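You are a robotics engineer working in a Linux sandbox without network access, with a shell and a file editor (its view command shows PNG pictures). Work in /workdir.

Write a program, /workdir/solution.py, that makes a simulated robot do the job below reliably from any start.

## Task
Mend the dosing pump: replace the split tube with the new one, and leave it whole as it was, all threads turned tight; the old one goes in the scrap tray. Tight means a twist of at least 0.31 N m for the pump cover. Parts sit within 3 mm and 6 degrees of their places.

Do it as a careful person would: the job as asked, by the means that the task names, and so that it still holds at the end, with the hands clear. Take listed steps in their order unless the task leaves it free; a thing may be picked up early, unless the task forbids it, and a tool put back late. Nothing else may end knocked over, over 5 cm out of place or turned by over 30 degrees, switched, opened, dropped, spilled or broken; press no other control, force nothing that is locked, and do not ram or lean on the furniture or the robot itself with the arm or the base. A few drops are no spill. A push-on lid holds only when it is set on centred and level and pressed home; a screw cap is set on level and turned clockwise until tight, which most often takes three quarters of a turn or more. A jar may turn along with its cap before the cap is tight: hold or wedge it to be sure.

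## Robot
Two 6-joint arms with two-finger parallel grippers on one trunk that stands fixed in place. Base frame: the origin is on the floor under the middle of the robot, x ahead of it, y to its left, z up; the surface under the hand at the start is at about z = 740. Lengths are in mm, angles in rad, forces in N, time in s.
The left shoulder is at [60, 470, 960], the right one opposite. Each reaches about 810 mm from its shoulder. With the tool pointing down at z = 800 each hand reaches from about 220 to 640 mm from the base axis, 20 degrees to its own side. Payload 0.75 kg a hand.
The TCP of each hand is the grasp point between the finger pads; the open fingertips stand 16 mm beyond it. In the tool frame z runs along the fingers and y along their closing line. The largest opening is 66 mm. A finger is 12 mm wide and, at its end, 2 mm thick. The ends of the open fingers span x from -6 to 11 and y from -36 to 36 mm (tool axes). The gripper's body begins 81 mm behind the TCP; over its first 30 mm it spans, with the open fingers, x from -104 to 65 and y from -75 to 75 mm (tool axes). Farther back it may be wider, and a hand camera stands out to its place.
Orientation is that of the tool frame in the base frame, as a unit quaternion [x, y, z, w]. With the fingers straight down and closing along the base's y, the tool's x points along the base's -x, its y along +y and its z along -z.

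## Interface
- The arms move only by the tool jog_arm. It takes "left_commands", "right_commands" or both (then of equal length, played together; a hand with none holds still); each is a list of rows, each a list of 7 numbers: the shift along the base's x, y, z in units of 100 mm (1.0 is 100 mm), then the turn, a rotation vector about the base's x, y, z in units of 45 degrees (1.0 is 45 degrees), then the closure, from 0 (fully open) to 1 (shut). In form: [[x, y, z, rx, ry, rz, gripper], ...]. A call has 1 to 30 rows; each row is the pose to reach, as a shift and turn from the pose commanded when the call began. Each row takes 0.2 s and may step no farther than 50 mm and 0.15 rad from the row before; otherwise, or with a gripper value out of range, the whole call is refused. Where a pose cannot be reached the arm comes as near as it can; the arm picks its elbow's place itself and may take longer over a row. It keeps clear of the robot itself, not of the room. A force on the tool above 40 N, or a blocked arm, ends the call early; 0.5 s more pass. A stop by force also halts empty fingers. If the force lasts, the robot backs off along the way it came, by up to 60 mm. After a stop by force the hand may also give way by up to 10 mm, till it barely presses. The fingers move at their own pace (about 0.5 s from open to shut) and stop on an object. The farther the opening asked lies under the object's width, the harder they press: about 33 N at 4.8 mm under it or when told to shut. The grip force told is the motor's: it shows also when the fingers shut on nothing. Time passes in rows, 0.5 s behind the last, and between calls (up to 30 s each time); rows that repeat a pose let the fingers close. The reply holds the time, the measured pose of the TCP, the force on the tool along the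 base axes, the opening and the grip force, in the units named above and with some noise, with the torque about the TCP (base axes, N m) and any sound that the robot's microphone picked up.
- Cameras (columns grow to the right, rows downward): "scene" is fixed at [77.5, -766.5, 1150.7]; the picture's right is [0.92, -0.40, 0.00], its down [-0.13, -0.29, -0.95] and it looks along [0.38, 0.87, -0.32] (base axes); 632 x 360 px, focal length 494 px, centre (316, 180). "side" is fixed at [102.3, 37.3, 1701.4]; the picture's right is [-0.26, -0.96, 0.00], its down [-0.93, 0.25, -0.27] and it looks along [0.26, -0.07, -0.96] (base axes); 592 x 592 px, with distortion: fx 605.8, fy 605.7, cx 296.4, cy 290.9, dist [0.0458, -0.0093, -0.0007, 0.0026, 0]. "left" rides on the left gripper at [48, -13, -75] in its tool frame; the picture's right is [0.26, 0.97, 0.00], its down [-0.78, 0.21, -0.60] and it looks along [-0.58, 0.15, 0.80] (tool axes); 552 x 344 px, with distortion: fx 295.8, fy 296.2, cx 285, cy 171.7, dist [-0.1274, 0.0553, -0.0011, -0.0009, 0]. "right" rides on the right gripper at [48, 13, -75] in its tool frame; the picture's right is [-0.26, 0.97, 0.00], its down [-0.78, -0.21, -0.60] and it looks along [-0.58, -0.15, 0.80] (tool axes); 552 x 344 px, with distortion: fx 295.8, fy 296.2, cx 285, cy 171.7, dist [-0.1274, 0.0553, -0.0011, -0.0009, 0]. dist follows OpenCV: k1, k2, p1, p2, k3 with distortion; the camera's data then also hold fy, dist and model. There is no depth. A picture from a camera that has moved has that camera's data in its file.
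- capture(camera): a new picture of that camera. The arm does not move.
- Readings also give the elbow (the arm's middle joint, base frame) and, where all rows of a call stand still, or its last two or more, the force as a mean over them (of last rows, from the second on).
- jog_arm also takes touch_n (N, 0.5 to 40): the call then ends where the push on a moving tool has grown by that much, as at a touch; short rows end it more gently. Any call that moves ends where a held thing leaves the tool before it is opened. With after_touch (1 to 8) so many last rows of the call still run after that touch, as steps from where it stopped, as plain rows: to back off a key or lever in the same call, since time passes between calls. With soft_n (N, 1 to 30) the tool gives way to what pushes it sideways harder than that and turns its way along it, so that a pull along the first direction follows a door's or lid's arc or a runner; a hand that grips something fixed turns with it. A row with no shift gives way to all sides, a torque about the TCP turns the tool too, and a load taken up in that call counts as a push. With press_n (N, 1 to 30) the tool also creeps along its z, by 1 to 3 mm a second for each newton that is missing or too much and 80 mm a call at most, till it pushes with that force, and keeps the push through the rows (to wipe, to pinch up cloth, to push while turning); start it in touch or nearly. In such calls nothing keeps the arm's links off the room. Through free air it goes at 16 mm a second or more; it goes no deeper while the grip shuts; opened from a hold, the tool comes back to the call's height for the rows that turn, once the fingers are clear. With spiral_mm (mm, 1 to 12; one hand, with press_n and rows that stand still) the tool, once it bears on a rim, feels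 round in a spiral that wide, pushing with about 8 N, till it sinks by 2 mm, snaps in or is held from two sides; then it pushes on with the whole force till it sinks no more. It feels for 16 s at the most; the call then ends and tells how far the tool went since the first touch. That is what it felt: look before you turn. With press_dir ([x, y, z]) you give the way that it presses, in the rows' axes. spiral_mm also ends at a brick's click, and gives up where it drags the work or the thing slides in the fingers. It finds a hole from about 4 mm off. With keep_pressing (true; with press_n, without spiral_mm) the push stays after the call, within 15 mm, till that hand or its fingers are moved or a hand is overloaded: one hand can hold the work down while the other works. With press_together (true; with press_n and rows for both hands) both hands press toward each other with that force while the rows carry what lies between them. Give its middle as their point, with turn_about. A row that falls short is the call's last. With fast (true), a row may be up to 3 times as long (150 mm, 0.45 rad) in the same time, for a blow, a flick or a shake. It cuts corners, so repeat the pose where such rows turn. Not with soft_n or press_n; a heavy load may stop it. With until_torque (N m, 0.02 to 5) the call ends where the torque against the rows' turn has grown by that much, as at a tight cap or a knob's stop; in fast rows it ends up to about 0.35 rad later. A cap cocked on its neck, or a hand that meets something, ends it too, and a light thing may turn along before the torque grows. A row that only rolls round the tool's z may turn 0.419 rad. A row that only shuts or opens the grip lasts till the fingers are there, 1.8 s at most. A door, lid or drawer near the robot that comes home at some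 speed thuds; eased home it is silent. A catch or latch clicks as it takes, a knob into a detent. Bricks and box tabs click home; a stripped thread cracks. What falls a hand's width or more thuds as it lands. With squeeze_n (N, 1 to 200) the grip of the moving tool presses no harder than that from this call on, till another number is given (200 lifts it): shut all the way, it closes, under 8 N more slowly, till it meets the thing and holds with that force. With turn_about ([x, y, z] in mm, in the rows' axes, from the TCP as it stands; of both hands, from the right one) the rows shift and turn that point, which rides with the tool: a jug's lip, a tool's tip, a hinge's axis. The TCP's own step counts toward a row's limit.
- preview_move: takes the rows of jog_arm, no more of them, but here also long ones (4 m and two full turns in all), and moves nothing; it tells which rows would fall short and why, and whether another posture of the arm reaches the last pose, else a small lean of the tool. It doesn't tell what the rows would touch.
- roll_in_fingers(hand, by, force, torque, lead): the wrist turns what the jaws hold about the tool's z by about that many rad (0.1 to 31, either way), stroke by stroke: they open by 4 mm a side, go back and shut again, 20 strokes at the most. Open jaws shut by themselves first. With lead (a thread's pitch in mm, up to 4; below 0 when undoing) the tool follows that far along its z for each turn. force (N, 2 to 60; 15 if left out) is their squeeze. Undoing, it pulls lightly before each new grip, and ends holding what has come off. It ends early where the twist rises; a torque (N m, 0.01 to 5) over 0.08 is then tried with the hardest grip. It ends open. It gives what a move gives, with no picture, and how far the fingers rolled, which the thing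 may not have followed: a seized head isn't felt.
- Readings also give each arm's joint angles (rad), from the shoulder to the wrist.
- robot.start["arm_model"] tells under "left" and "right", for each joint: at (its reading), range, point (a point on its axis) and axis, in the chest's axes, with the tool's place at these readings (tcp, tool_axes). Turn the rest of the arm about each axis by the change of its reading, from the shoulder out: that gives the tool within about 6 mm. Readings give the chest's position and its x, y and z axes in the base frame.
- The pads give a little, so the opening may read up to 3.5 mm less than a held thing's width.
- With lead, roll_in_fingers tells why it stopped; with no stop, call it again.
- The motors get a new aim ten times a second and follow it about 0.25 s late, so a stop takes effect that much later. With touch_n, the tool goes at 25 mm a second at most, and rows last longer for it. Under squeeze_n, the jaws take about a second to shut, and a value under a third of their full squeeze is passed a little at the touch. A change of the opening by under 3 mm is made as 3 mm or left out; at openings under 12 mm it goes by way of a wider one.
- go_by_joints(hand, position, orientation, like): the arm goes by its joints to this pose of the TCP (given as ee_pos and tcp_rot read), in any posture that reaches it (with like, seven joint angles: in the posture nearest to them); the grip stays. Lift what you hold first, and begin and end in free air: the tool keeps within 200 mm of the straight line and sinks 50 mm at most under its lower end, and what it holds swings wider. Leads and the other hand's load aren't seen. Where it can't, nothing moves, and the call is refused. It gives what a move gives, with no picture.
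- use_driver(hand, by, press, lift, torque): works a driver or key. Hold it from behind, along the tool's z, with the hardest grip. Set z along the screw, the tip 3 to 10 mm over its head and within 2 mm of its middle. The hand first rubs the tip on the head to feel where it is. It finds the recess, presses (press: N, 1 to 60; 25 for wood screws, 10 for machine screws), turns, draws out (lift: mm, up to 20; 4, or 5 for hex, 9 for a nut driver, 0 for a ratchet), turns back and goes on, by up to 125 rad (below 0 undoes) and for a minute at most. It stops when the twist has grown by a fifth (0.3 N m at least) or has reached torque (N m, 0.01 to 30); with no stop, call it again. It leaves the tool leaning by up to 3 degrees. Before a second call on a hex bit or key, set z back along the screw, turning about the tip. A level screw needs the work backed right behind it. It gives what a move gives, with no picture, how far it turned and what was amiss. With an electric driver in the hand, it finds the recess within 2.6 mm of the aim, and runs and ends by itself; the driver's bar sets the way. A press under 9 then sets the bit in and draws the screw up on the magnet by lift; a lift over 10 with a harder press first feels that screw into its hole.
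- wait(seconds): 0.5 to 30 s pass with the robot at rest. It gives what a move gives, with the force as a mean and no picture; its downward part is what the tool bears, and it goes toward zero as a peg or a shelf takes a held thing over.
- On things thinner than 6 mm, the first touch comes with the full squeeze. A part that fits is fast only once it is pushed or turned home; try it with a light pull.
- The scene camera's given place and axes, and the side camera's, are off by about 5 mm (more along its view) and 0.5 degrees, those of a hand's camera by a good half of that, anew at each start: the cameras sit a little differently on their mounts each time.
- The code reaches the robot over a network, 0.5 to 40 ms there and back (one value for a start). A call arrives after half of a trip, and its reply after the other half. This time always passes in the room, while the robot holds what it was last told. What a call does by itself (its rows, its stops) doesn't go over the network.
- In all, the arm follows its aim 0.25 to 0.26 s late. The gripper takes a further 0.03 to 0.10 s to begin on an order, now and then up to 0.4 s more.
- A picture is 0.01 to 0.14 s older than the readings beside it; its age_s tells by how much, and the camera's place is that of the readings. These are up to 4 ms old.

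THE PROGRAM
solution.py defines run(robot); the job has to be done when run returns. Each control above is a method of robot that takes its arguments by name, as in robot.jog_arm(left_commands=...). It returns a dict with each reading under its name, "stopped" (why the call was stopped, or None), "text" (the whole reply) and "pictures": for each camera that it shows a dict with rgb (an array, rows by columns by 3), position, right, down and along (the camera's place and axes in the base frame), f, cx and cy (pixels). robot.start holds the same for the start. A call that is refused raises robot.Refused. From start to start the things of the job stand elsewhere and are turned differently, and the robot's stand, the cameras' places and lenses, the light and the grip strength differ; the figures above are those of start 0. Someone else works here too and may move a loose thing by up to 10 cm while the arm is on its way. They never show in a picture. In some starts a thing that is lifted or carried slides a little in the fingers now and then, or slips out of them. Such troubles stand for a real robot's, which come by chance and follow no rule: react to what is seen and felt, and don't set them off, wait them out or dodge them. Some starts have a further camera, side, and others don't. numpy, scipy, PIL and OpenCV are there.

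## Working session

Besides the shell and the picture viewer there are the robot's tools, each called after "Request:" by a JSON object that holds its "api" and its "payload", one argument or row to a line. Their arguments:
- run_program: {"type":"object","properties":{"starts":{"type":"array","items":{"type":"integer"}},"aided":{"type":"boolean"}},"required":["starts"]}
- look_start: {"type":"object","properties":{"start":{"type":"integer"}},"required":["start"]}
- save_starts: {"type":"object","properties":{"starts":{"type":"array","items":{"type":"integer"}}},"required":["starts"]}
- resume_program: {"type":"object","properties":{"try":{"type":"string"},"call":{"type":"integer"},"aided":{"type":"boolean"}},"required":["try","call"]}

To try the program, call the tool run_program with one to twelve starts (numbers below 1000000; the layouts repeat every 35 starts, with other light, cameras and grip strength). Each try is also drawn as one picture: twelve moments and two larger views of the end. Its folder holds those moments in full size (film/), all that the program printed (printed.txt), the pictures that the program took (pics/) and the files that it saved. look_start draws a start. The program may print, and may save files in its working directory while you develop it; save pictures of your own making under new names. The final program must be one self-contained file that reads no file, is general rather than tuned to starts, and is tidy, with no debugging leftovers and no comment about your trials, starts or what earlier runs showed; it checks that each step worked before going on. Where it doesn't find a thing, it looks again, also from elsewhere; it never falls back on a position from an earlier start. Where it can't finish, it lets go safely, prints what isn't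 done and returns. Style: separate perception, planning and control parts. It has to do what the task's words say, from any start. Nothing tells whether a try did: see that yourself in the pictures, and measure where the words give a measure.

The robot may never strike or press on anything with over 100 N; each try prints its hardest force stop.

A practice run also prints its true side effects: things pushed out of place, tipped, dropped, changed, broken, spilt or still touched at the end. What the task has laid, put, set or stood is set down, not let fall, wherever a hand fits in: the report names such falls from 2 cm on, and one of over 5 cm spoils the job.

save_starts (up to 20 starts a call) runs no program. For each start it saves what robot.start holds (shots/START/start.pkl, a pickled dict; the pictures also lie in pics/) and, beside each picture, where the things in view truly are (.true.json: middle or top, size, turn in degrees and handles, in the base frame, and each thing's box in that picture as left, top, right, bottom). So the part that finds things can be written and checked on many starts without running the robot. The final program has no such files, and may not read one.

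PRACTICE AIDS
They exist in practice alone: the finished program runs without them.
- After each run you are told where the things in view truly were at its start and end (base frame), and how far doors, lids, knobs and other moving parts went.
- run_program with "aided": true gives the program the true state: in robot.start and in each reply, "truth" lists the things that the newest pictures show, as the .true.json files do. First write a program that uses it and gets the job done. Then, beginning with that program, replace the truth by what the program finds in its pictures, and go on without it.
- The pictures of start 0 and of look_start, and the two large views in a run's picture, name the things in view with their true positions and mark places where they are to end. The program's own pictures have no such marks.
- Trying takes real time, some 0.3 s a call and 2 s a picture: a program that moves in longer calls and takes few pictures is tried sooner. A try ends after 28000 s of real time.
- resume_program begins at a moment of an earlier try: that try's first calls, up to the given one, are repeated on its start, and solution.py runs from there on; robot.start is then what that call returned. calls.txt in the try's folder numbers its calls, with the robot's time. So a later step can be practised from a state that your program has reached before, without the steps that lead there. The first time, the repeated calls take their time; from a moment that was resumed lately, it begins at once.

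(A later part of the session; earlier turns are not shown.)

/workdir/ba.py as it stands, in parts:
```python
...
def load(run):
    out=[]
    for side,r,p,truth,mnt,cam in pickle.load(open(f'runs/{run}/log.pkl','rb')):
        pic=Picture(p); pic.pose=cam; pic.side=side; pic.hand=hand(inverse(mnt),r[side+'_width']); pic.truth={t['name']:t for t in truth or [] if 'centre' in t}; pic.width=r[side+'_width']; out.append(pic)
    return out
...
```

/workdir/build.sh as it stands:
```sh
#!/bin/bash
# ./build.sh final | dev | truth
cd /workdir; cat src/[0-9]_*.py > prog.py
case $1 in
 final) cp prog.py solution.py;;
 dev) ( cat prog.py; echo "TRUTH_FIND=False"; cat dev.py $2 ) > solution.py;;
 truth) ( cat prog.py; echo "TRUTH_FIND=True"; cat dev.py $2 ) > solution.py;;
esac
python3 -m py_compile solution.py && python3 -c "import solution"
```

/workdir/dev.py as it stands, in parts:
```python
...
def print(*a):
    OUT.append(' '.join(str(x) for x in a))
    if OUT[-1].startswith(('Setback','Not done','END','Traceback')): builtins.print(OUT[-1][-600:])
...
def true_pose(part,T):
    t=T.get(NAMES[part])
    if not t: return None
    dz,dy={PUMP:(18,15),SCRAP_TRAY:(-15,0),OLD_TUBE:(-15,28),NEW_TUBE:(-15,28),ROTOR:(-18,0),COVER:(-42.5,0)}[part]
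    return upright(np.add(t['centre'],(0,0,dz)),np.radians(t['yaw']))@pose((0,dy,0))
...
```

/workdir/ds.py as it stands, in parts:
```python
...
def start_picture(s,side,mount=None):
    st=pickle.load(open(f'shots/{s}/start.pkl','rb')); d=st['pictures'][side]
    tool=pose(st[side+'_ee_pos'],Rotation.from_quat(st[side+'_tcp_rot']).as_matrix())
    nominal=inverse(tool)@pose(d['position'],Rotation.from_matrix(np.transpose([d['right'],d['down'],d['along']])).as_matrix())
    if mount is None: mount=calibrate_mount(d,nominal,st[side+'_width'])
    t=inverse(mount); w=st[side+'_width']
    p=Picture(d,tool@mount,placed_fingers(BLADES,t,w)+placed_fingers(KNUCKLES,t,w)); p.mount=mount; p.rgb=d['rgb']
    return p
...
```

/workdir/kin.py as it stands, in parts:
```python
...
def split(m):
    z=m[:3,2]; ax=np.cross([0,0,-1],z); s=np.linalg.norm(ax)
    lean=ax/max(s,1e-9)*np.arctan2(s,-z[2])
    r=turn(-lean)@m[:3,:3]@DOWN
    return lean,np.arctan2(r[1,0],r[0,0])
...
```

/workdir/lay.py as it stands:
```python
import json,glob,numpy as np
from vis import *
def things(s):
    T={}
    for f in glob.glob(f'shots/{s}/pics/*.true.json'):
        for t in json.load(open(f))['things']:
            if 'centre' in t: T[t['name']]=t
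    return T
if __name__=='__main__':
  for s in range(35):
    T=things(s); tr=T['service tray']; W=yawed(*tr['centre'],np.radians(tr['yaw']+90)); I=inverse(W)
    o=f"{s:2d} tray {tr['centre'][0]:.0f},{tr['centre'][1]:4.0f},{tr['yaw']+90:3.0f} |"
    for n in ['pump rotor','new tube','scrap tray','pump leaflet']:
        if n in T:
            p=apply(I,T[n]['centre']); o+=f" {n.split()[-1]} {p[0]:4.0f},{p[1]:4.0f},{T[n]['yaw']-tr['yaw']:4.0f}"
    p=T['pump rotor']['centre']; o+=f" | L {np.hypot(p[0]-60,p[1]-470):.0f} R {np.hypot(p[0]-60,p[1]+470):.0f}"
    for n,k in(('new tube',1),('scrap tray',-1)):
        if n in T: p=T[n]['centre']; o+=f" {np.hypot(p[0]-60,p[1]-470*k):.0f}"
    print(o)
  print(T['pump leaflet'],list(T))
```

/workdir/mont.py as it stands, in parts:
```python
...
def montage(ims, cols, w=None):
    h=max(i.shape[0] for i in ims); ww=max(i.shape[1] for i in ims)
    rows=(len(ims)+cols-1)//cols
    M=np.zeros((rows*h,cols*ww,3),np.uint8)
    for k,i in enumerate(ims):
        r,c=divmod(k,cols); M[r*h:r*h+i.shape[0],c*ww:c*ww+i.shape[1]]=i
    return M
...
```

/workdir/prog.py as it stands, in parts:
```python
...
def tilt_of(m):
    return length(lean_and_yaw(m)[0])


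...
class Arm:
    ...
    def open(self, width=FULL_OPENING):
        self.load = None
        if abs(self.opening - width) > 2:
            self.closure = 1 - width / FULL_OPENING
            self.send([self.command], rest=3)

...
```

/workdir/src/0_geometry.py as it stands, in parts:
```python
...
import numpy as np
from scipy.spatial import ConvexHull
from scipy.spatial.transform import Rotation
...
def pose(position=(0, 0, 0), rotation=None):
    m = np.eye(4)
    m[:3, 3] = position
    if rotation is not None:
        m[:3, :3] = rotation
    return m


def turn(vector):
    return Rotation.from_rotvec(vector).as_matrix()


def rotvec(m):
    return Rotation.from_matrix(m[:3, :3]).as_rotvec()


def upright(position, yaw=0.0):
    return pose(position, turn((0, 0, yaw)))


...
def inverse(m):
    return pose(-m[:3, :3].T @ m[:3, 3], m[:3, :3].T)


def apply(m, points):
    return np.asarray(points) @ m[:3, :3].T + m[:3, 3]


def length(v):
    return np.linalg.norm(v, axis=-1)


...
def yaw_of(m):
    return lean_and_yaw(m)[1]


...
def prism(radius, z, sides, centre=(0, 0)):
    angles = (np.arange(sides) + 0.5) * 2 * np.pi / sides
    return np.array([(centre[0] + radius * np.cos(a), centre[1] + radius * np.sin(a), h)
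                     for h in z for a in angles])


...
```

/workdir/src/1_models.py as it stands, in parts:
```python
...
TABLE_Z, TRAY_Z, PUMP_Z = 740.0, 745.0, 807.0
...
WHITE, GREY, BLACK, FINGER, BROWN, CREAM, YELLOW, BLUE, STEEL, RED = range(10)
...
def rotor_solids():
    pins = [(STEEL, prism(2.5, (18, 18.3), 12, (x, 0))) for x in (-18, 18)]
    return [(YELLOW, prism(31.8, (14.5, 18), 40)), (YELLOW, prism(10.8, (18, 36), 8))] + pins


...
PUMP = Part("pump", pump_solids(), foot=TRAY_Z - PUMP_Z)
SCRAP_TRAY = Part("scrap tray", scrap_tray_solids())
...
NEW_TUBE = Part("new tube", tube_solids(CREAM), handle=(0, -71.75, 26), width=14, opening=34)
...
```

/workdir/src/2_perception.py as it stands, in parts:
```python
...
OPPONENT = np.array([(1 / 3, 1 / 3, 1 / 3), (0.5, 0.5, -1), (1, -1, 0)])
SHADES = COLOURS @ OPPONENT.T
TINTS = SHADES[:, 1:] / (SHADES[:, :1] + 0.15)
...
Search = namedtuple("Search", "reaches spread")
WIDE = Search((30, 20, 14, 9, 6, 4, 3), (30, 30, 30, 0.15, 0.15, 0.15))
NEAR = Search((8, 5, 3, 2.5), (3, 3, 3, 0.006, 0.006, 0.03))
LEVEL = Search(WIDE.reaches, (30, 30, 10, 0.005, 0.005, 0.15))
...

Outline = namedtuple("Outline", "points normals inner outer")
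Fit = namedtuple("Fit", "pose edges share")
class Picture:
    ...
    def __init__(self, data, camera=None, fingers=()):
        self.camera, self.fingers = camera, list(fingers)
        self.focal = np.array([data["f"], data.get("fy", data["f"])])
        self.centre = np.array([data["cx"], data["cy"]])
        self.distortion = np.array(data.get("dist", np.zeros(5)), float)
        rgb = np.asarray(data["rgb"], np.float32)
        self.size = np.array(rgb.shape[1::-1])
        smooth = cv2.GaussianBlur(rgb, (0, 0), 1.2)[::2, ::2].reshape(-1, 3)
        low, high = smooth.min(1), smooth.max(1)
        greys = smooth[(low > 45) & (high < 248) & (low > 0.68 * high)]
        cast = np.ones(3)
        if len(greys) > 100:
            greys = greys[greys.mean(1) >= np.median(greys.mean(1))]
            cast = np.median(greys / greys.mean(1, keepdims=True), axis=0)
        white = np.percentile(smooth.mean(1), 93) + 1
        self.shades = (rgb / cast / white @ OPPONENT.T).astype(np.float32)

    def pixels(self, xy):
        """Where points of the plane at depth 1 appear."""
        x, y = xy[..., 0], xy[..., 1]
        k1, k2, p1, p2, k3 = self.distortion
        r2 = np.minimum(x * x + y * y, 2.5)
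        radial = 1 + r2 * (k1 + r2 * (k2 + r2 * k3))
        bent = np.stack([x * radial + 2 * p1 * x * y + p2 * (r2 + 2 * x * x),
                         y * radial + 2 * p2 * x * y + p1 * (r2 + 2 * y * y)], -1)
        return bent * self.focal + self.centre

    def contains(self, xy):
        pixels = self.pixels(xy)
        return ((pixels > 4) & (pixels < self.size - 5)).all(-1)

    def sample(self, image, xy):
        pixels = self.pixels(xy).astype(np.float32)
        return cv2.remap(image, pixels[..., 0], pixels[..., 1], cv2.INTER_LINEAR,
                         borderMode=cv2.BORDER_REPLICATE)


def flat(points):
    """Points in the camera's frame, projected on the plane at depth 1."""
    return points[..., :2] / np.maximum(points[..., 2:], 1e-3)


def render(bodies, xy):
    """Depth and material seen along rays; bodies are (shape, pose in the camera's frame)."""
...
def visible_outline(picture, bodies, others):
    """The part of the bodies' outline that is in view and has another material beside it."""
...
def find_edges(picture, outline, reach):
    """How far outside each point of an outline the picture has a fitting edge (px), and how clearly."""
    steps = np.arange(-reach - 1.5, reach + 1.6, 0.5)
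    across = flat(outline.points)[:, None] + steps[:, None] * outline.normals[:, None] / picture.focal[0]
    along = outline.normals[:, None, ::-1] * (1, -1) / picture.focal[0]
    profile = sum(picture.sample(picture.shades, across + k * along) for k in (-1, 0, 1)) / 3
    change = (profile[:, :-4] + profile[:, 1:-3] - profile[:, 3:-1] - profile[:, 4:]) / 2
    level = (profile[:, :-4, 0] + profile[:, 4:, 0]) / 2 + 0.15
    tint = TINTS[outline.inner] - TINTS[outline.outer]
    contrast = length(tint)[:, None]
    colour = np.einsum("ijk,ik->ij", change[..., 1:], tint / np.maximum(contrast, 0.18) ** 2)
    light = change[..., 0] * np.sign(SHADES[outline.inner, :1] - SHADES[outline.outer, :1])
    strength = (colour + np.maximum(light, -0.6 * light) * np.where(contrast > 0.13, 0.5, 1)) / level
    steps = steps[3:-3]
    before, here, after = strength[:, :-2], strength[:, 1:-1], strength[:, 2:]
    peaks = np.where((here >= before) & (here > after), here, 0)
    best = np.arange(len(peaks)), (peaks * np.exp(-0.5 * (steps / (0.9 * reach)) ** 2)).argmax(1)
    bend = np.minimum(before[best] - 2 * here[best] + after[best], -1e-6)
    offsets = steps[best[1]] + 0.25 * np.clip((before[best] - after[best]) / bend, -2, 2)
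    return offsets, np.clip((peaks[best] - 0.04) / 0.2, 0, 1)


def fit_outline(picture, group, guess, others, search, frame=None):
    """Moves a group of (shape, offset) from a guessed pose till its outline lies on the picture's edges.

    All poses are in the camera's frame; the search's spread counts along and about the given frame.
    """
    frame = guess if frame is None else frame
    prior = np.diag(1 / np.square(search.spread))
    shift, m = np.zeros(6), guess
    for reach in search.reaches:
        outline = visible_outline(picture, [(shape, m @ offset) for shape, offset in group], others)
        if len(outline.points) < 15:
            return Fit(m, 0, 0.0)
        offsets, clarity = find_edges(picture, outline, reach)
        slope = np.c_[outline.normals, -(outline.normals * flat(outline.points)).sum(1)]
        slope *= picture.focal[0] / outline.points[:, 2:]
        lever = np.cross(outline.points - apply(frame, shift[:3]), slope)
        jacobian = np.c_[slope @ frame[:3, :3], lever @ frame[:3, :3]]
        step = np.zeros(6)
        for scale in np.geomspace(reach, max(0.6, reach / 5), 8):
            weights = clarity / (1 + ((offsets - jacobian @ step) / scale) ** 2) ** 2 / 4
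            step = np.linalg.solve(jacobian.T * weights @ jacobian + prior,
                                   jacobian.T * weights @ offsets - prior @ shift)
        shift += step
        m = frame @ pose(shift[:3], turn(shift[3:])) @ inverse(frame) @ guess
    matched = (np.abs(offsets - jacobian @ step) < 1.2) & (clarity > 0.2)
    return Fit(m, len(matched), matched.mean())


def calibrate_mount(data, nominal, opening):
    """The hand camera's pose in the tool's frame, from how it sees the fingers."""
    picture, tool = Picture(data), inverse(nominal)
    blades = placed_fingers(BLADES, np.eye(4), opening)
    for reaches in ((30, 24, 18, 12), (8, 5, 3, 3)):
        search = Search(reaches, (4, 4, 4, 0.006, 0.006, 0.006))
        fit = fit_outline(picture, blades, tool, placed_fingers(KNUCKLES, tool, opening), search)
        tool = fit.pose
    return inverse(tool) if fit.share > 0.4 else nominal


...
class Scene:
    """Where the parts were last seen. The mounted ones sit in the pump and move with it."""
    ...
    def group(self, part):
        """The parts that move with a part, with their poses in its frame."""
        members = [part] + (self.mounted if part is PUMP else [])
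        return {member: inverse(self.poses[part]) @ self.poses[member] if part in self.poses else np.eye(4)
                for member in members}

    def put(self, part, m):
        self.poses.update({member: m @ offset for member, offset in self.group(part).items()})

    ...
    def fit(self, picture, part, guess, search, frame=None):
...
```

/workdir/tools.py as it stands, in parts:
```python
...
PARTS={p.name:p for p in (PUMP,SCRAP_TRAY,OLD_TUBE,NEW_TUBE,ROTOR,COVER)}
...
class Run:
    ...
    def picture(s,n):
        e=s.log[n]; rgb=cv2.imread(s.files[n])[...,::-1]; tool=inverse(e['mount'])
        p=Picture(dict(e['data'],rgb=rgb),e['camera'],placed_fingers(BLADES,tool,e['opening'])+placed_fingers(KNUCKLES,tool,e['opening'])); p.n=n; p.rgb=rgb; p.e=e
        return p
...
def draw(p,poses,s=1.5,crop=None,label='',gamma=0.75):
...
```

```bash
cd /workdir; python3 - <<'E'
import re
p='src/0_geometry.py'; s=open(p).read()
s=s.replace('''def apply(m, points):''','''def rigid(m):
    """The pose without the rounding errors that build up in long products."""
    return pose(m[:3, 3], turn(rotvec(m)))


def apply(m, points):''')
open(p,'w').write(s)
p='src/1_models.py'; s=open(p).read()
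s=re.sub(r'COLOURS = np.array\(.*?\]\)\n','''COLOURS = np.array([(0.92, 0.92, 0.92), (0.56, 0.575, 0.61), (0.21, 0.215, 0.225), (0.11, 0.11, 0.11),
                    (0.5, 0.37, 0.26), (0.91, 0.885, 0.77), (0.82, 0.7, 0.27), (0.18, 0.33, 0.63),
                    (0.65, 0.68, 0.7), (0.83, 0.23, 0.2)])
''',s,flags=re.S)
s=s.replace("prism(10.8, (18, 36), 8)","prism(10.7, (18, 36), 10)")
open(p,'w').write(s)
p='src/2_perception.py'; s=open(p).read()
s=s.replace("np.where(contrast > 0.13, 0.5, 1)","np.where(contrast > 0.1, 0.5, 1)")
s=s.replace("self.poses.update({member: m @ offset for","self.poses.update({member: rigid(m @ offset) for")
s=s.replace('''    def pixels(self, xy):''','''    def likeness(self, material):
        """An image of how much each pixel looks like a material."""
        shades = cv2.GaussianBlur(self.shades, (0, 0), 1.0)
        light = (shades[..., 0] - SHADES[material, 0]) / (0.1 + 0.2 * SHADES[material, 0])
        tint = length(shades[..., 1:] / (shades[..., :1] + 0.15) - TINTS[material])
        return np.exp(-0.5 * (light ** 2 + (tint / (0.035 + 0.25 * length(TINTS[material]))) ** 2)) * self.uncovered

    def pixels(self, xy):''')
s=s.replace('''        self.shades = (rgb / cast / white @ OPPONENT.T).astype(np.float32)
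''','''        self.shades = (rgb / cast / white @ OPPONENT.T).astype(np.float32)
        self.uncovered = np.ones(rgb.shape[:2])
        for shape, m in self.fingers:
            self.cover(shape, m)

    def cover(self, shape, m):
        """Marks the pixels that a convex body hides."""
        corners = self.pixels(flat(apply(m, shape.points))).clip(-3000, 3000).astype(np.int32)
        cv2.fillConvexPoly(self.uncovered, cv2.convexHull(corners), 0)
''')
s=s.replace('''def calibrate_mount(''','''def top_view(group):
    """A group's surface from above as layers of (material, height, cells), on a grid round its origin."""
    steps = np.arange(-120, 120.1, CELL)
    grid = np.stack(np.meshgrid(steps, steps), -1)
    above = pose((0, 0, 1e4), np.diag([1.0, -1.0, -1.0]))
    depth, material = render([(shape, above @ offset) for shape, offset in group], grid.reshape(-1, 2) * (1e-4, -1e-4))
    height, material = (1e4 - depth).reshape(grid.shape[:2]), material.reshape(grid.shape[:2])
    layers = []
    for stuff, storey in product(set(material.flat) - {WHITE}, range(6)):
        cells = (material == stuff) & (np.round(height / 14) == storey)
        beside = (cv2.dilate(cells.astype(np.uint8), np.ones((7, 7))) > 0) & (material != stuff)
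        if cells.sum() > 25:
            layers.append((stuff, np.median(height[cells]), cells / cells.sum() - beside / max(beside.sum(), 1)))
    return layers


def match_top_view(picture, group, height, xs, ys, yaws):
    """Upright poses at a height where the picture has the colours of a group, the likeliest first."""
    grid = np.stack(np.meshgrid(xs, ys), -1)
    scores = np.zeros((len(yaws), len(ys), len(xs)), np.float32)
    for material, above, cells in top_view(group):
        xy = flat(apply(inverse(picture.camera), np.dstack([grid, np.full(grid.shape[:2], height + above)])))
        plan = np.float32(picture.sample(picture.likeness(material), xy) * picture.contains(xy))
        for score, yaw in zip(scores, yaws):
            spin = cv2.getRotationMatrix2D((len(cells) // 2,) * 2, -np.degrees(yaw), 1)
            score += cv2.filter2D(plan, -1, cv2.warpAffine(cells, spin, cells.shape), borderType=cv2.BORDER_CONSTANT)
    peaks = np.argwhere((scores == maximum_filter(scores, (7, 15, 15), mode="wrap")) & (scores > 0.5 * scores.max()))
    peaks = sorted(peaks, key=lambda peak: -scores[tuple(peak)])
    return [(scores[i, j, k], upright((xs[k], ys[j], height), yaws[i])) for i, j, k in peaks]


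def calibrate_mount(''')
s=s.replace('''Outline = namedtuple(''','''CELL = 3.0      # grid of the views from above

Outline = namedtuple(''')
open(p,'w').write(s)
p='src/0_geometry.py'; s=open(p).read()
s=s.replace("from scipy.spatial import ConvexHull","from scipy.ndimage import maximum_filter\nfrom scipy.spatial import ConvexHull")
open(p,'w').write(s)
E
./build.sh truth; cat > f1.py <<'E'
from ds import *
import time
D=pickle.load(open('ds.pkl','rb'))
xs,ys,yaws=np.arange(150,750,CELL),np.arange(-600,600,CELL),np.radians(np.arange(0,360,7.5))
out={}
for (s,side),e in D.items():
    p=start_picture(s,side,e['mount']); T=things(s); line=f'{s} {side[0]}'
    for part in (PUMP,SCRAP_TRAY,NEW_TUBE):
        sc=Scene(); g=true_pose(part,T); t=time.time()
        c=match_top_view(p,[(m.shape,o) for m,o in sc.group(part).items()],TRAY_Z-part.foot,xs,ys,yaws)[:8]
        out[s,side,part.name]=c
        per=np.pi if part is SCRAP_TRAY else 2*np.pi
        ok=[i for i,(v,m) in enumerate(c) if g is not None and length(m[:2,3]-g[:2,3])<55 and abs((yaw_of(m)-yaw_of(g)+per/2)%per-per/2)<0.3]
        vis=part.name in e['fits']
        wrong=max([v for i,(v,m) in enumerate(c) if i not in ok],default=0)
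        line+=f" | {'V' if vis else '-'} "+(f"#{ok[0]} {c[ok[0]][0]:.2f}" if ok else 'none   ')+f' w{wrong:.2f}'
    print(line)
print(time.time()-t)
pickle.dump(out,open('cand.pkl','wb'))
E
time python3 f1.py | paste - -
```

```text
0 l | - #0 0.26 w0.26 | - none    w0.00 | - none    w0.45	0 r | V #0 0.96 w0.88 | V #0 0.92 w0.46 | - #6 0.22 w0.42
1 l | V none    w0.48 | V #0 0.35 w0.33 | V #0 0.74 w0.51	1 r | V #0 0.68 w0.50 | V #0 0.93 w0.50 | - none    w0.28
2 l | V #0 1.30 w0.73 | V #0 0.59 w0.00 | V #0 0.86 w0.57	2 r | V #0 1.00 w0.55 | V #0 1.03 w0.58 | V none    w0.53
3 l | V #0 1.18 w0.63 | - none    w0.03 | V #0 0.96 w0.49	3 r | V #0 1.25 w0.00 | V #0 1.03 w0.62 | - none    w0.32
4 l | V #0 1.08 w0.59 | - #2 0.11 w0.11 | V #0 0.82 w0.48	4 r | V none    w0.45 | V #0 0.88 w0.45 | V #0 0.58 w0.58
5 l | V #0 0.83 w0.73 | - #6 0.03 w0.03 | V #1 0.53 w0.55	5 r | V #0 0.71 w0.65 | V #0 0.76 w0.51 | - none    w0.29
6 l | V #0 0.90 w0.52 | - #0 0.27 w0.25 | V #1 0.45 w0.51	6 r | V #0 0.99 w0.92 | V #0 0.85 w0.53 | - none    w0.20
7 l | - #1 0.27 w0.28 | - none    w0.06 | V #0 0.68 w0.39	7 r | V #0 1.41 w0.00 | V #0 1.07 w0.55 | V none    w0.41
8 l | V #0 1.20 w0.70 | V #2 0.35 w0.36 | V #1 0.51 w0.52	8 r | V #0 0.72 w0.62 | V #0 1.19 w0.00 | - none    w0.30
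9 l | V #0 1.00 w0.88 | - #2 0.25 w0.27 | V #3 0.51 w0.55	9 r | V #0 1.01 w0.52 | V #0 0.92 w0.53 | - none    w0.33
10 l | V #0 1.64 w0.96 | - #2 0.34 w0.34 | V #3 0.47 w0.51	10 r | V #0 1.04 w0.66 | V #0 0.77 w0.54 | - none    w0.52
11 l | - #4 0.24 w0.43 | - none    w0.02 | - none    w0.48	11 r | V #1 0.24 w0.24 | V #0 0.58 w0.38 | - none    w0.28
12 l | V #0 1.07 w0.76 | - none    w0.02 | V #0 0.89 w0.55	12 r | V #0 0.85 w0.53 | V #0 1.01 w0.56 | V #0 0.71 w0.57
13 l | V #0 1.52 w0.77 | V #2 0.60 w0.61 | V #0 0.96 w0.58	13 r | V #0 0.75 w0.57 | V #0 0.92 w0.47 | V none    w0.33
14 l | V #0 0.70 w0.62 | - none    w0.01 | - none    w0.40	14 r | V #0 0.67 w0.54 | V #0 0.75 w0.49 | - none    w0.30
15 l | V none    w0.31 | - none    w0.20 | V #0 0.91 w0.53	15 r | V #0 1.31 w0.74 | V #0 0.99 w0.58 | V #0 0.74 w0.50
16 l | V #0 1.17 w0.62 | V none    w0.53 | V #0 0.86 w0.50	16 r | V #0 0.56 w0.46 | V #0 0.83 w0.52 | - none    w0.46
17 l | V #0 1.46 w0.78 | V #2 0.47 w0.47 | V #0 0.92 w0.59	17 r | V #0 1.29 w0.67 | V #0 1.03 w0.59 | V #0 0.69 w0.53
18 l | V #0 1.21 w0.71 | V #4 0.44 w0.45 | V #0 0.65 w0.54	18 r | V #0 0.84 w0.51 | V #0 1.01 w0.56 | V #0 0.70 w0.50
19 l | - none    w0.16 | - none    w0.00 | - none    w0.19	19 r | V #0 1.04 w0.53 | V #0 1.12 w0.57 | V #0 0.65 w0.50
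20 l | V #1 0.59 w0.61 | - none    w0.00 | V #2 0.41 w0.44	20 r | - none    w0.48 | V #6 0.39 w0.54 | - none    w0.24
21 l | V #0 1.15 w0.00 | V #0 0.73 w0.00 | V #0 0.78 w0.58	21 r | V #0 1.15 w0.69 | V #0 0.84 w0.49 | - none    w0.41
22 l | - #0 0.27 w0.26 | - none    w0.00 | V #0 0.86 w0.53	22 r | V #0 1.37 w0.00 | V #0 1.07 w0.58 | V #0 0.51 w0.47
23 l | V #4 0.30 w0.36 | V #2 0.53 w0.58 | V #0 1.09 w0.58	23 r | V #0 0.91 w0.57 | V #0 1.22 w0.00 | - #0 0.71 w0.50
24 l | - #0 0.37 w0.31 | - none    w0.05 | V #0 1.05 w0.55	24 r | V #0 1.10 w0.62 | V #0 0.94 w0.51 | - none    w0.26
25 l | V #0 1.08 w0.70 | V #2 0.37 w0.37 | V #0 0.89 w0.61	25 r | V #0 1.02 w0.87 | V #0 0.91 w0.46 | - none    w0.50
26 l | - #0 0.85 w0.79 | - #3 0.16 w0.16 | V #4 0.45 w0.55	26 r | V #0 1.49 w0.00 | V #0 0.99 w0.57 | V #6 0.41 w0.53
27 l | V #0 1.21 w0.71 | - #6 0.40 w0.42 | V #0 0.78 w0.53	27 r | V #0 1.37 w0.72 | V #0 0.80 w0.52 | - none    w0.50
28 l | V #0 1.26 w0.67 | V #0 0.65 w0.59 | V #0 0.90 w0.54	28 r | V #0 0.58 w0.55 | V #0 0.86 w0.46 | - none    w0.32
29 l | V #0 0.79 w0.54 | V #2 0.48 w0.50 | V #0 0.91 w0.58	29 r | V #0 0.42 w0.33 | V #0 1.14 w0.60 | - #3 0.46 w0.57
30 l | V #0 1.04 w0.64 | - none    w0.01 | V #0 0.85 w0.63	30 r | V #0 1.03 w0.98 | V #0 0.84 w0.49 | - none    w0.30
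31 l | V #0 1.13 w0.00 | V none    w0.53 | V #1 0.50 w0.51	31 r | V #0 1.10 w0.56 | V #0 0.85 w0.51 | - none    w0.36
32 l | V #0 1.67 w1.01 | - #2 0.21 w0.22 | V #7 0.36 w0.49	32 r | V #0 1.15 w0.68 | V #0 0.98 w0.50 | - none    w0.39
33 l | V #0 0.89 w0.80 | V none    w0.25 | V none    w0.45	33 r | V #3 0.45 w0.62 | V #0 0.71 w0.48 | - none    w0.30
34 l | V #0 0.92 w0.74 | V #0 0.71 w0.00 | V #0 0.95 w0.60	34 r | V #0 1.24 w0.63 | V #0 1.01 w0.56 | V #0 0.57 w0.54
35 l | V #1 0.89 w0.91 | - none    w0.02 | V #1 0.48 w0.52	35 r | - none    w0.59 | - #6 0.42 w0.54 | - none    w0.19
36 l | V #0 0.73 w0.56 | - none    w0.03 | V #0 0.73 w0.52	36 r | V #0 1.11 w0.61 | V #0 1.09 w0.00 | - none    w0.49
37 l | V #0 1.16 w0.00 | V #0 0.66 w0.60 | V #0 0.87 w0.54	37 r | V #0 0.89 w0.71 | V #0 1.06 w0.55 | - none    w0.51
38 l | V #0 1.41 w0.84 | V #0 0.25 w0.00 | V #0 0.59 w0.47	38 r | V #0 1.06 w0.74 | V #0 1.04 w0.59 | V #1 0.54 w0.56
39 l | V #0 0.88 w0.47 | - #2 0.21 w0.21 | V #0 0.31 w0.23	39 r | V #0 0.95 w0.67 | V #0 0.92 w0.48 | - none    w0.48
0.694366455078125	
real	4m3.100s
user	4m8.582s
sys	0m2.042s
```

```bash
cd /workdir; python3 - <<'E'
p='src/2_perception.py'; s=open(p).read()
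s=s.replace("weights = clarity / (1 + ((offsets - jacobian @ step) / scale) ** 2) ** 2 / 4","weights = clarity / (1 + ((offsets - jacobian @ step) / scale) ** 2) ** 2 / (4 * (reach / 2.5) ** POW[0])")
s=s.replace("CELL = 3.0","POW = [0]\nCELL = 3.0")
open(p,'w').write(s)
E
./build.sh truth; cat > f2.py <<'E'
from ds import *
import prog,time
D=pickle.load(open('ds.pkl','rb')); C=pickle.load(open('cand.pkl','rb'))
V={'wide':(0,WIDE),'wide2':(2,WIDE),'wide3':(3,WIDE),
 'm14':(0,Search((14,10,7,5,3,3),(30,30,30,.05,.05,.15))),
 'm14p2':(2,Search((14,10,7,5,3,3),(30,30,30,.05,.05,.15))),
 'm14p3':(3,Search((14,10,7,5,3,3),(30,30,30,.05,.05,.15))),
 'm10p2':(2,Search((10,8,6,5,4,3,2.5),(30,30,30,.05,.05,.15))),
 'm20p3':(3,Search((20,14,10,7,5,3,2.5),(30,30,30,.05,.05,.15))),
}
R={}
for (s,side),e in D.items():
    p=start_picture(s,side,e['mount']); T=things(s)
    for part in (PUMP,SCRAP_TRAY,NEW_TUBE):
        if part.name not in e['fits']: continue
        sc=Scene(); g=true_pose(part,T); c=C[s,side,part.name]; per=np.pi if part is SCRAP_TRAY else 2*np.pi
        ok=[m for v,m in c if length(m[:2,3]-g[:2,3])<55 and abs((yaw_of(m)-yaw_of(g)+per/2)%per-per/2)<0.3]
        if not ok: continue
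        row=[]
        for k,(pw,se) in V.items():
            prog.POW[0]=pw; f=sc.fit(p,part,ok[0],se); row.append((f.share,f.edges,np.degrees(tilt_of(f.pose)),abs(f.pose[2,3]-g[2,3])))
        R.setdefault(part.name,[]).append((s,side,row))
for k,v in R.items():
    a=np.array([r for _,_,r in v]); best=a[...,0].max(1,keepdims=True)
    print(k,len(a),list(V)); print(' share',a[...,0].mean(0)); print(' near best',(a[...,0]>best-0.08).mean(0)); print(' tilt>9',(a[...,2]>9).sum(0),'dz>35',(a[...,3]>35).sum(0))
    print(' low:',[(s,d[0],round(float(b),2)) for (s,d,_),b in zip(v,best[:,0]) if b<0.68])
E
time python3 f2.py
```

```text
pump 68 ['wide', 'wide2', 'wide3', 'm14', 'm14p2', 'm14p3', 'm10p2', 'm20p3']
 share [0.61 0.69 0.72 0.72 0.74 0.72 0.72 0.73]
 near best [0.41 0.75 0.85 0.82 0.94 0.88 0.9  0.88]
 tilt>9 [28 10  0  0  0  0  0  0] dz>35 [9 2 0 1 0 0 0 0]
 low: [(5, 'r', 0.59), (8, 'r', 0.61), (11, 'r', 0.62), (16, 'r', 0.36), (19, 'r', 0.63), (23, 'l', 0.66), (23, 'r', 0.61), (28, 'r', 0.59), (29, 'r', 0.43), (33, 'l', 0.64), (33, 'r', 0.66), (38, 'r', 0.58)]
scrap tray 53 ['wide', 'wide2', 'wide3', 'm14', 'm14p2', 'm14p3', 'm10p2', 'm20p3']
 share [0.84 0.85 0.85 0.85 0.82 0.83 0.84 0.84]
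 near best [0.85 0.89 0.87 0.79 0.75 0.81 0.79 0.85]
 tilt>9 [2 1 0 0 0 0 0 0] dz>35 [0 0 0 0 0 0 0 0]
 low: []
new tube 45 ['wide', 'wide2', 'wide3', 'm14', 'm14p2', 'm14p3', 'm10p2', 'm20p3']
 share [0.84 0.89 0.9  0.86 0.87 0.88 0.88 0.88]
 near best [0.82 1.   1.   0.84 0.87 0.84 0.87 0.91]
 tilt>9 [8 0 0 0 0 0 0 0] dz>35 [5 0 0 3 0 0 0 0]
 low: [(6, 'l', 0.57), (17, 'r', 0.67), (39, 'l', 0.5)]
real	1m18.783s
user	2m17.719s
sys	0m0.705s
```

```bash
cd /workdir; python3 - <<'E'
p='src/2_perception.py'; s=open(p).read()
s=s.replace("/ (4 * (reach / 2.5) ** POW[0])","* (1.25 / reach) ** 2").replace("POW = [0]\n","")
s=s.replace('''WIDE = Search((30, 20, 14, 9, 6, 4, 3), (30, 30, 30, 0.15, 0.15, 0.15))
''','''WIDE = Search((22, 15, 10, 7, 5, 3, 2.5), (30, 30, 30, 0.05, 0.05, 0.15))
ASKEW = Search(WIDE.reaches, (30, 30, 30, 0.2, 0.2, 0.15))
''')
s=s.replace('''def top_view(group):''','''def colour_match(picture, bodies, others):
    """How well the inside of the bodies' outline has their colours, for the material that has them least."""
    outline = visible_outline(picture, bodies, others)
    inside = (flat(outline.points) - 2.5 * outline.normals / picture.focal[0])[None]
    return [(m,picture.sample(picture.likeness(m), inside)[0, outline.inner == m].mean())
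                for m in set(outline.inner) if (outline.inner == m).sum() > 15]


def top_view(group):''')
open(p,'w').write(s)
E
./build.sh truth; cat > f3.py <<'E'
from ds import *
import prog,time
D=pickle.load(open('ds.pkl','rb')); C=pickle.load(open('cand.pkl','rb'))
R=[]
for (s,side),e in D.items():
    p=start_picture(s,side,e['mount']); T=things(s)
    for part in (PUMP,SCRAP_TRAY,NEW_TUBE):
        sc=Scene(); g=true_pose(part,T); per=np.pi if part is SCRAP_TRAY else 2*np.pi
        for i,(v,m) in enumerate(C[s,side,part.name][:4]):
            f=sc.fit(p,part,m,WIDE); m=f.pose
            ok=g is not None and length(m[:2,3]-g[:2,3])<55 and abs((yaw_of(m)-yaw_of(g)+per/2)%per-per/2)<0.15
            near=g is not None and length(m[:2,3]-g[:2,3])<110
            cm=colour_match(p,[(k.shape,inverse(p.camera)@m@o) for k,o in sc.group(part).items()],p.fingers) if f.edges else []
            R.append((s,side,part.name,i,ok,near,v,f.share,f.edges,np.degrees(tilt_of(m)),m[2,3]-(TRAY_Z-part.foot),cm,m))
pickle.dump(R,open('f3.pkl','wb'))
E
time python3 f3.py; cat > f4.py <<'E'
import pickle,numpy as np
R=pickle.load(open('f3.pkl','rb'))
for name in ('pump','scrap tray','new tube'):
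    print(name)
    A=[r for r in R if r[2]==name]
    f=lambda r:'%d%s#%d %s v%.2f s%.2f/%d t%.0f dz%.0f '%(r[0],r[1][0],r[3],'near' if r[5] else 'far',*r[6:11])+' '.join('%d:%.2f'%c for c in r[11])
    good=sorted([r for r in A if r[4]],key=lambda r:r[7]); bad=sorted([r for r in A if not r[4]],key=lambda r:-r[7])
    print(' good',len(good),'colour pct',np.percentile([np.mean([c[1] for c in r[11]]) for r in good if r[11]],[0,5,25,50]).round(2),'edges',np.percentile([r[8] for r in good],[0,5,25,50]))
    for r in good[:6]: print('   ',f(r))
    print(' bad',len(bad))
    for r in [r for r in bad if r[8]>=60][:9]: print('   ',f(r))
E
python3 f4.py
```

```text
pump
 good 70 colour pct [0.13 0.31 0.42 0.5 ] edges [136.   155.45 201.   224.  ]
    5r#0 near v0.71 s0.47/156 t2 dz-12 1:0.35 2:0.12 6:0.15 7:0.04
    38r#0 near v1.06 s0.55/203 t2 dz-1 1:0.53 2:0.40 4:0.33
    28r#0 near v0.58 s0.57/150 t5 dz-6 1:0.69 2:0.41 4:0.61
    33r#3 near v0.45 s0.57/190 t0 dz-2 1:0.35 2:0.50 4:0.32 6:0.43
    23r#0 near v0.91 s0.58/206 t4 dz-12 1:0.41 2:0.44 4:0.55
    11r#1 near v0.24 s0.61/190 t1 dz5 1:0.17 2:0.08 6:0.08 7:0.20
 bad 156
    27l#2 far v0.63 s0.67/112 t1 dz-0 1:0.47 2:0.77 4:0.52
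    3l#1 far v0.63 s0.66/145 t3 dz6 1:0.55 2:0.69 4:0.60
    11l#3 near v0.26 s0.64/121 t0 dz-6 1:0.52 2:0.60
    17l#1 far v0.78 s0.64/149 t1 dz-1 1:0.54 2:0.58 4:0.77
    38l#1 near v0.84 s0.64/205 t2 dz7 1:0.45 2:0.25 7:0.69
    0l#1 near v0.26 s0.63/126 t1 dz-4 1:0.72 2:0.49 6:0.25
    27r#1 far v0.72 s0.62/165 t1 dz2 1:0.60 2:0.76 4:0.50
    32r#1 far v0.68 s0.62/162 t2 dz-2 1:0.67 2:0.75 4:0.48
    30r#1 near v0.98 s0.61/189 t1 dz7 1:0.53 2:0.34 6:0.36 7:0.62
scrap tray
 good 112 colour pct [0.13 0.29 0.41 0.64] edges [ 62.   72.4 105.  142.5]
    21l#1 near v0.73 s0.64/98 t0 dz-1 9:0.28
    8l#3 near v0.35 s0.65/102 t0 dz1 9:0.16
    8l#2 near v0.35 s0.66/100 t0 dz1 9:0.16
    21l#0 near v0.73 s0.66/98 t0 dz-1 9:0.27
    38r#0 near v1.04 s0.67/168 t1 dz-21 9:0.79
    17l#2 near v0.47 s0.67/92 t0 dz2 9:0.35
 bad 200
    25l#1 near v0.37 s1.00/62 t0 dz8 9:0.41
    31l#2 near v0.52 s1.00/67 t0 dz3 9:0.29
    31l#3 near v0.52 s1.00/66 t0 dz3 9:0.28
    38l#0 near v0.25 s1.00/76 t0 dz8 9:0.33
    38l#1 near v0.25 s1.00/76 t0 dz8 9:0.34
    9l#0 near v0.27 s0.96/74 t0 dz8 9:0.31
    9l#1 near v0.27 s0.96/71 t0 dz8 9:0.30
    1l#3 near v0.33 s0.95/95 t1 dz7 9:0.35
    1l#2 near v0.33 s0.94/94 t1 dz7 9:0.35
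new tube
 good 44 colour pct [0.26 0.5  0.72 0.79] edges [ 71.   121.15 137.75 159.  ]
    39l#0 near v0.31 s0.45/177 t1 dz-27 5:0.26
    6l#1 near v0.45 s0.54/168 t1 dz-2 5:0.38
    7l#0 near v0.68 s0.62/156 t1 dz-3 5:0.50
    17r#0 near v0.69 s0.67/172 t1 dz-5 5:0.51
    21l#0 near v0.78 s0.68/148 t0 dz-1 5:0.82
    1l#0 near v0.74 s0.72/159 t1 dz-4 5:0.69
 bad 263
    36l#1 near v0.52 s0.50/142 t0 dz2 5:0.64
    23r#1 far v0.50 s0.47/77 t0 dz-18 5:0.47
    7r#1 far v0.38 s0.44/96 t1 dz7 5:0.18
    17r#3 far v0.46 s0.44/94 t0 dz3 5:0.24
    5l#0 near v0.55 s0.44/117 t0 dz1 5:0.61
    8l#0 near v0.52 s0.43/95 t0 dz2 5:0.64
    10r#1 far v0.50 s0.41/111 t2 dz-5 5:0.20
    10l#0 near v0.51 s0.39/109 t0 dz4 5:0.53
    20r#0 far v0.24 s0.38/125 t0 dz-5 5:0.08
real	0m51.953s
user	1m20.676s
sys	0m0.942s
```

```bash
cd /workdir; cat > f5.py <<'E'
from ds import *
D=pickle.load(open('ds.pkl','rb')); R=pickle.load(open('f3.pkl','rb')); ims=[]
for a in sys.argv[1:]:
    s,side,name,i=a.split(','); r=[r for r in R if r[0]==int(s) and r[1][0]==side and r[2].startswith(name) and r[3]==int(i)][0]
    p=start_picture(r[0],r[1],D[r[0],r[1]]['mount']); sc=Scene(); sc.put(PARTS[r[2]],r[12]); ims.append(draw(p,sc.poses,1.0,None,a))
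cv2.imwrite('v/a.png',montage(ims,3))
E
python3 f5.py 27,l,pump,2 17,l,pump,1 38,l,pump,1 5,r,pump,0 38,r,pump,0 23,r,pump,0 39,l,new,0 6,l,new,1 7,l,new,0
```

```text
(no output)
```

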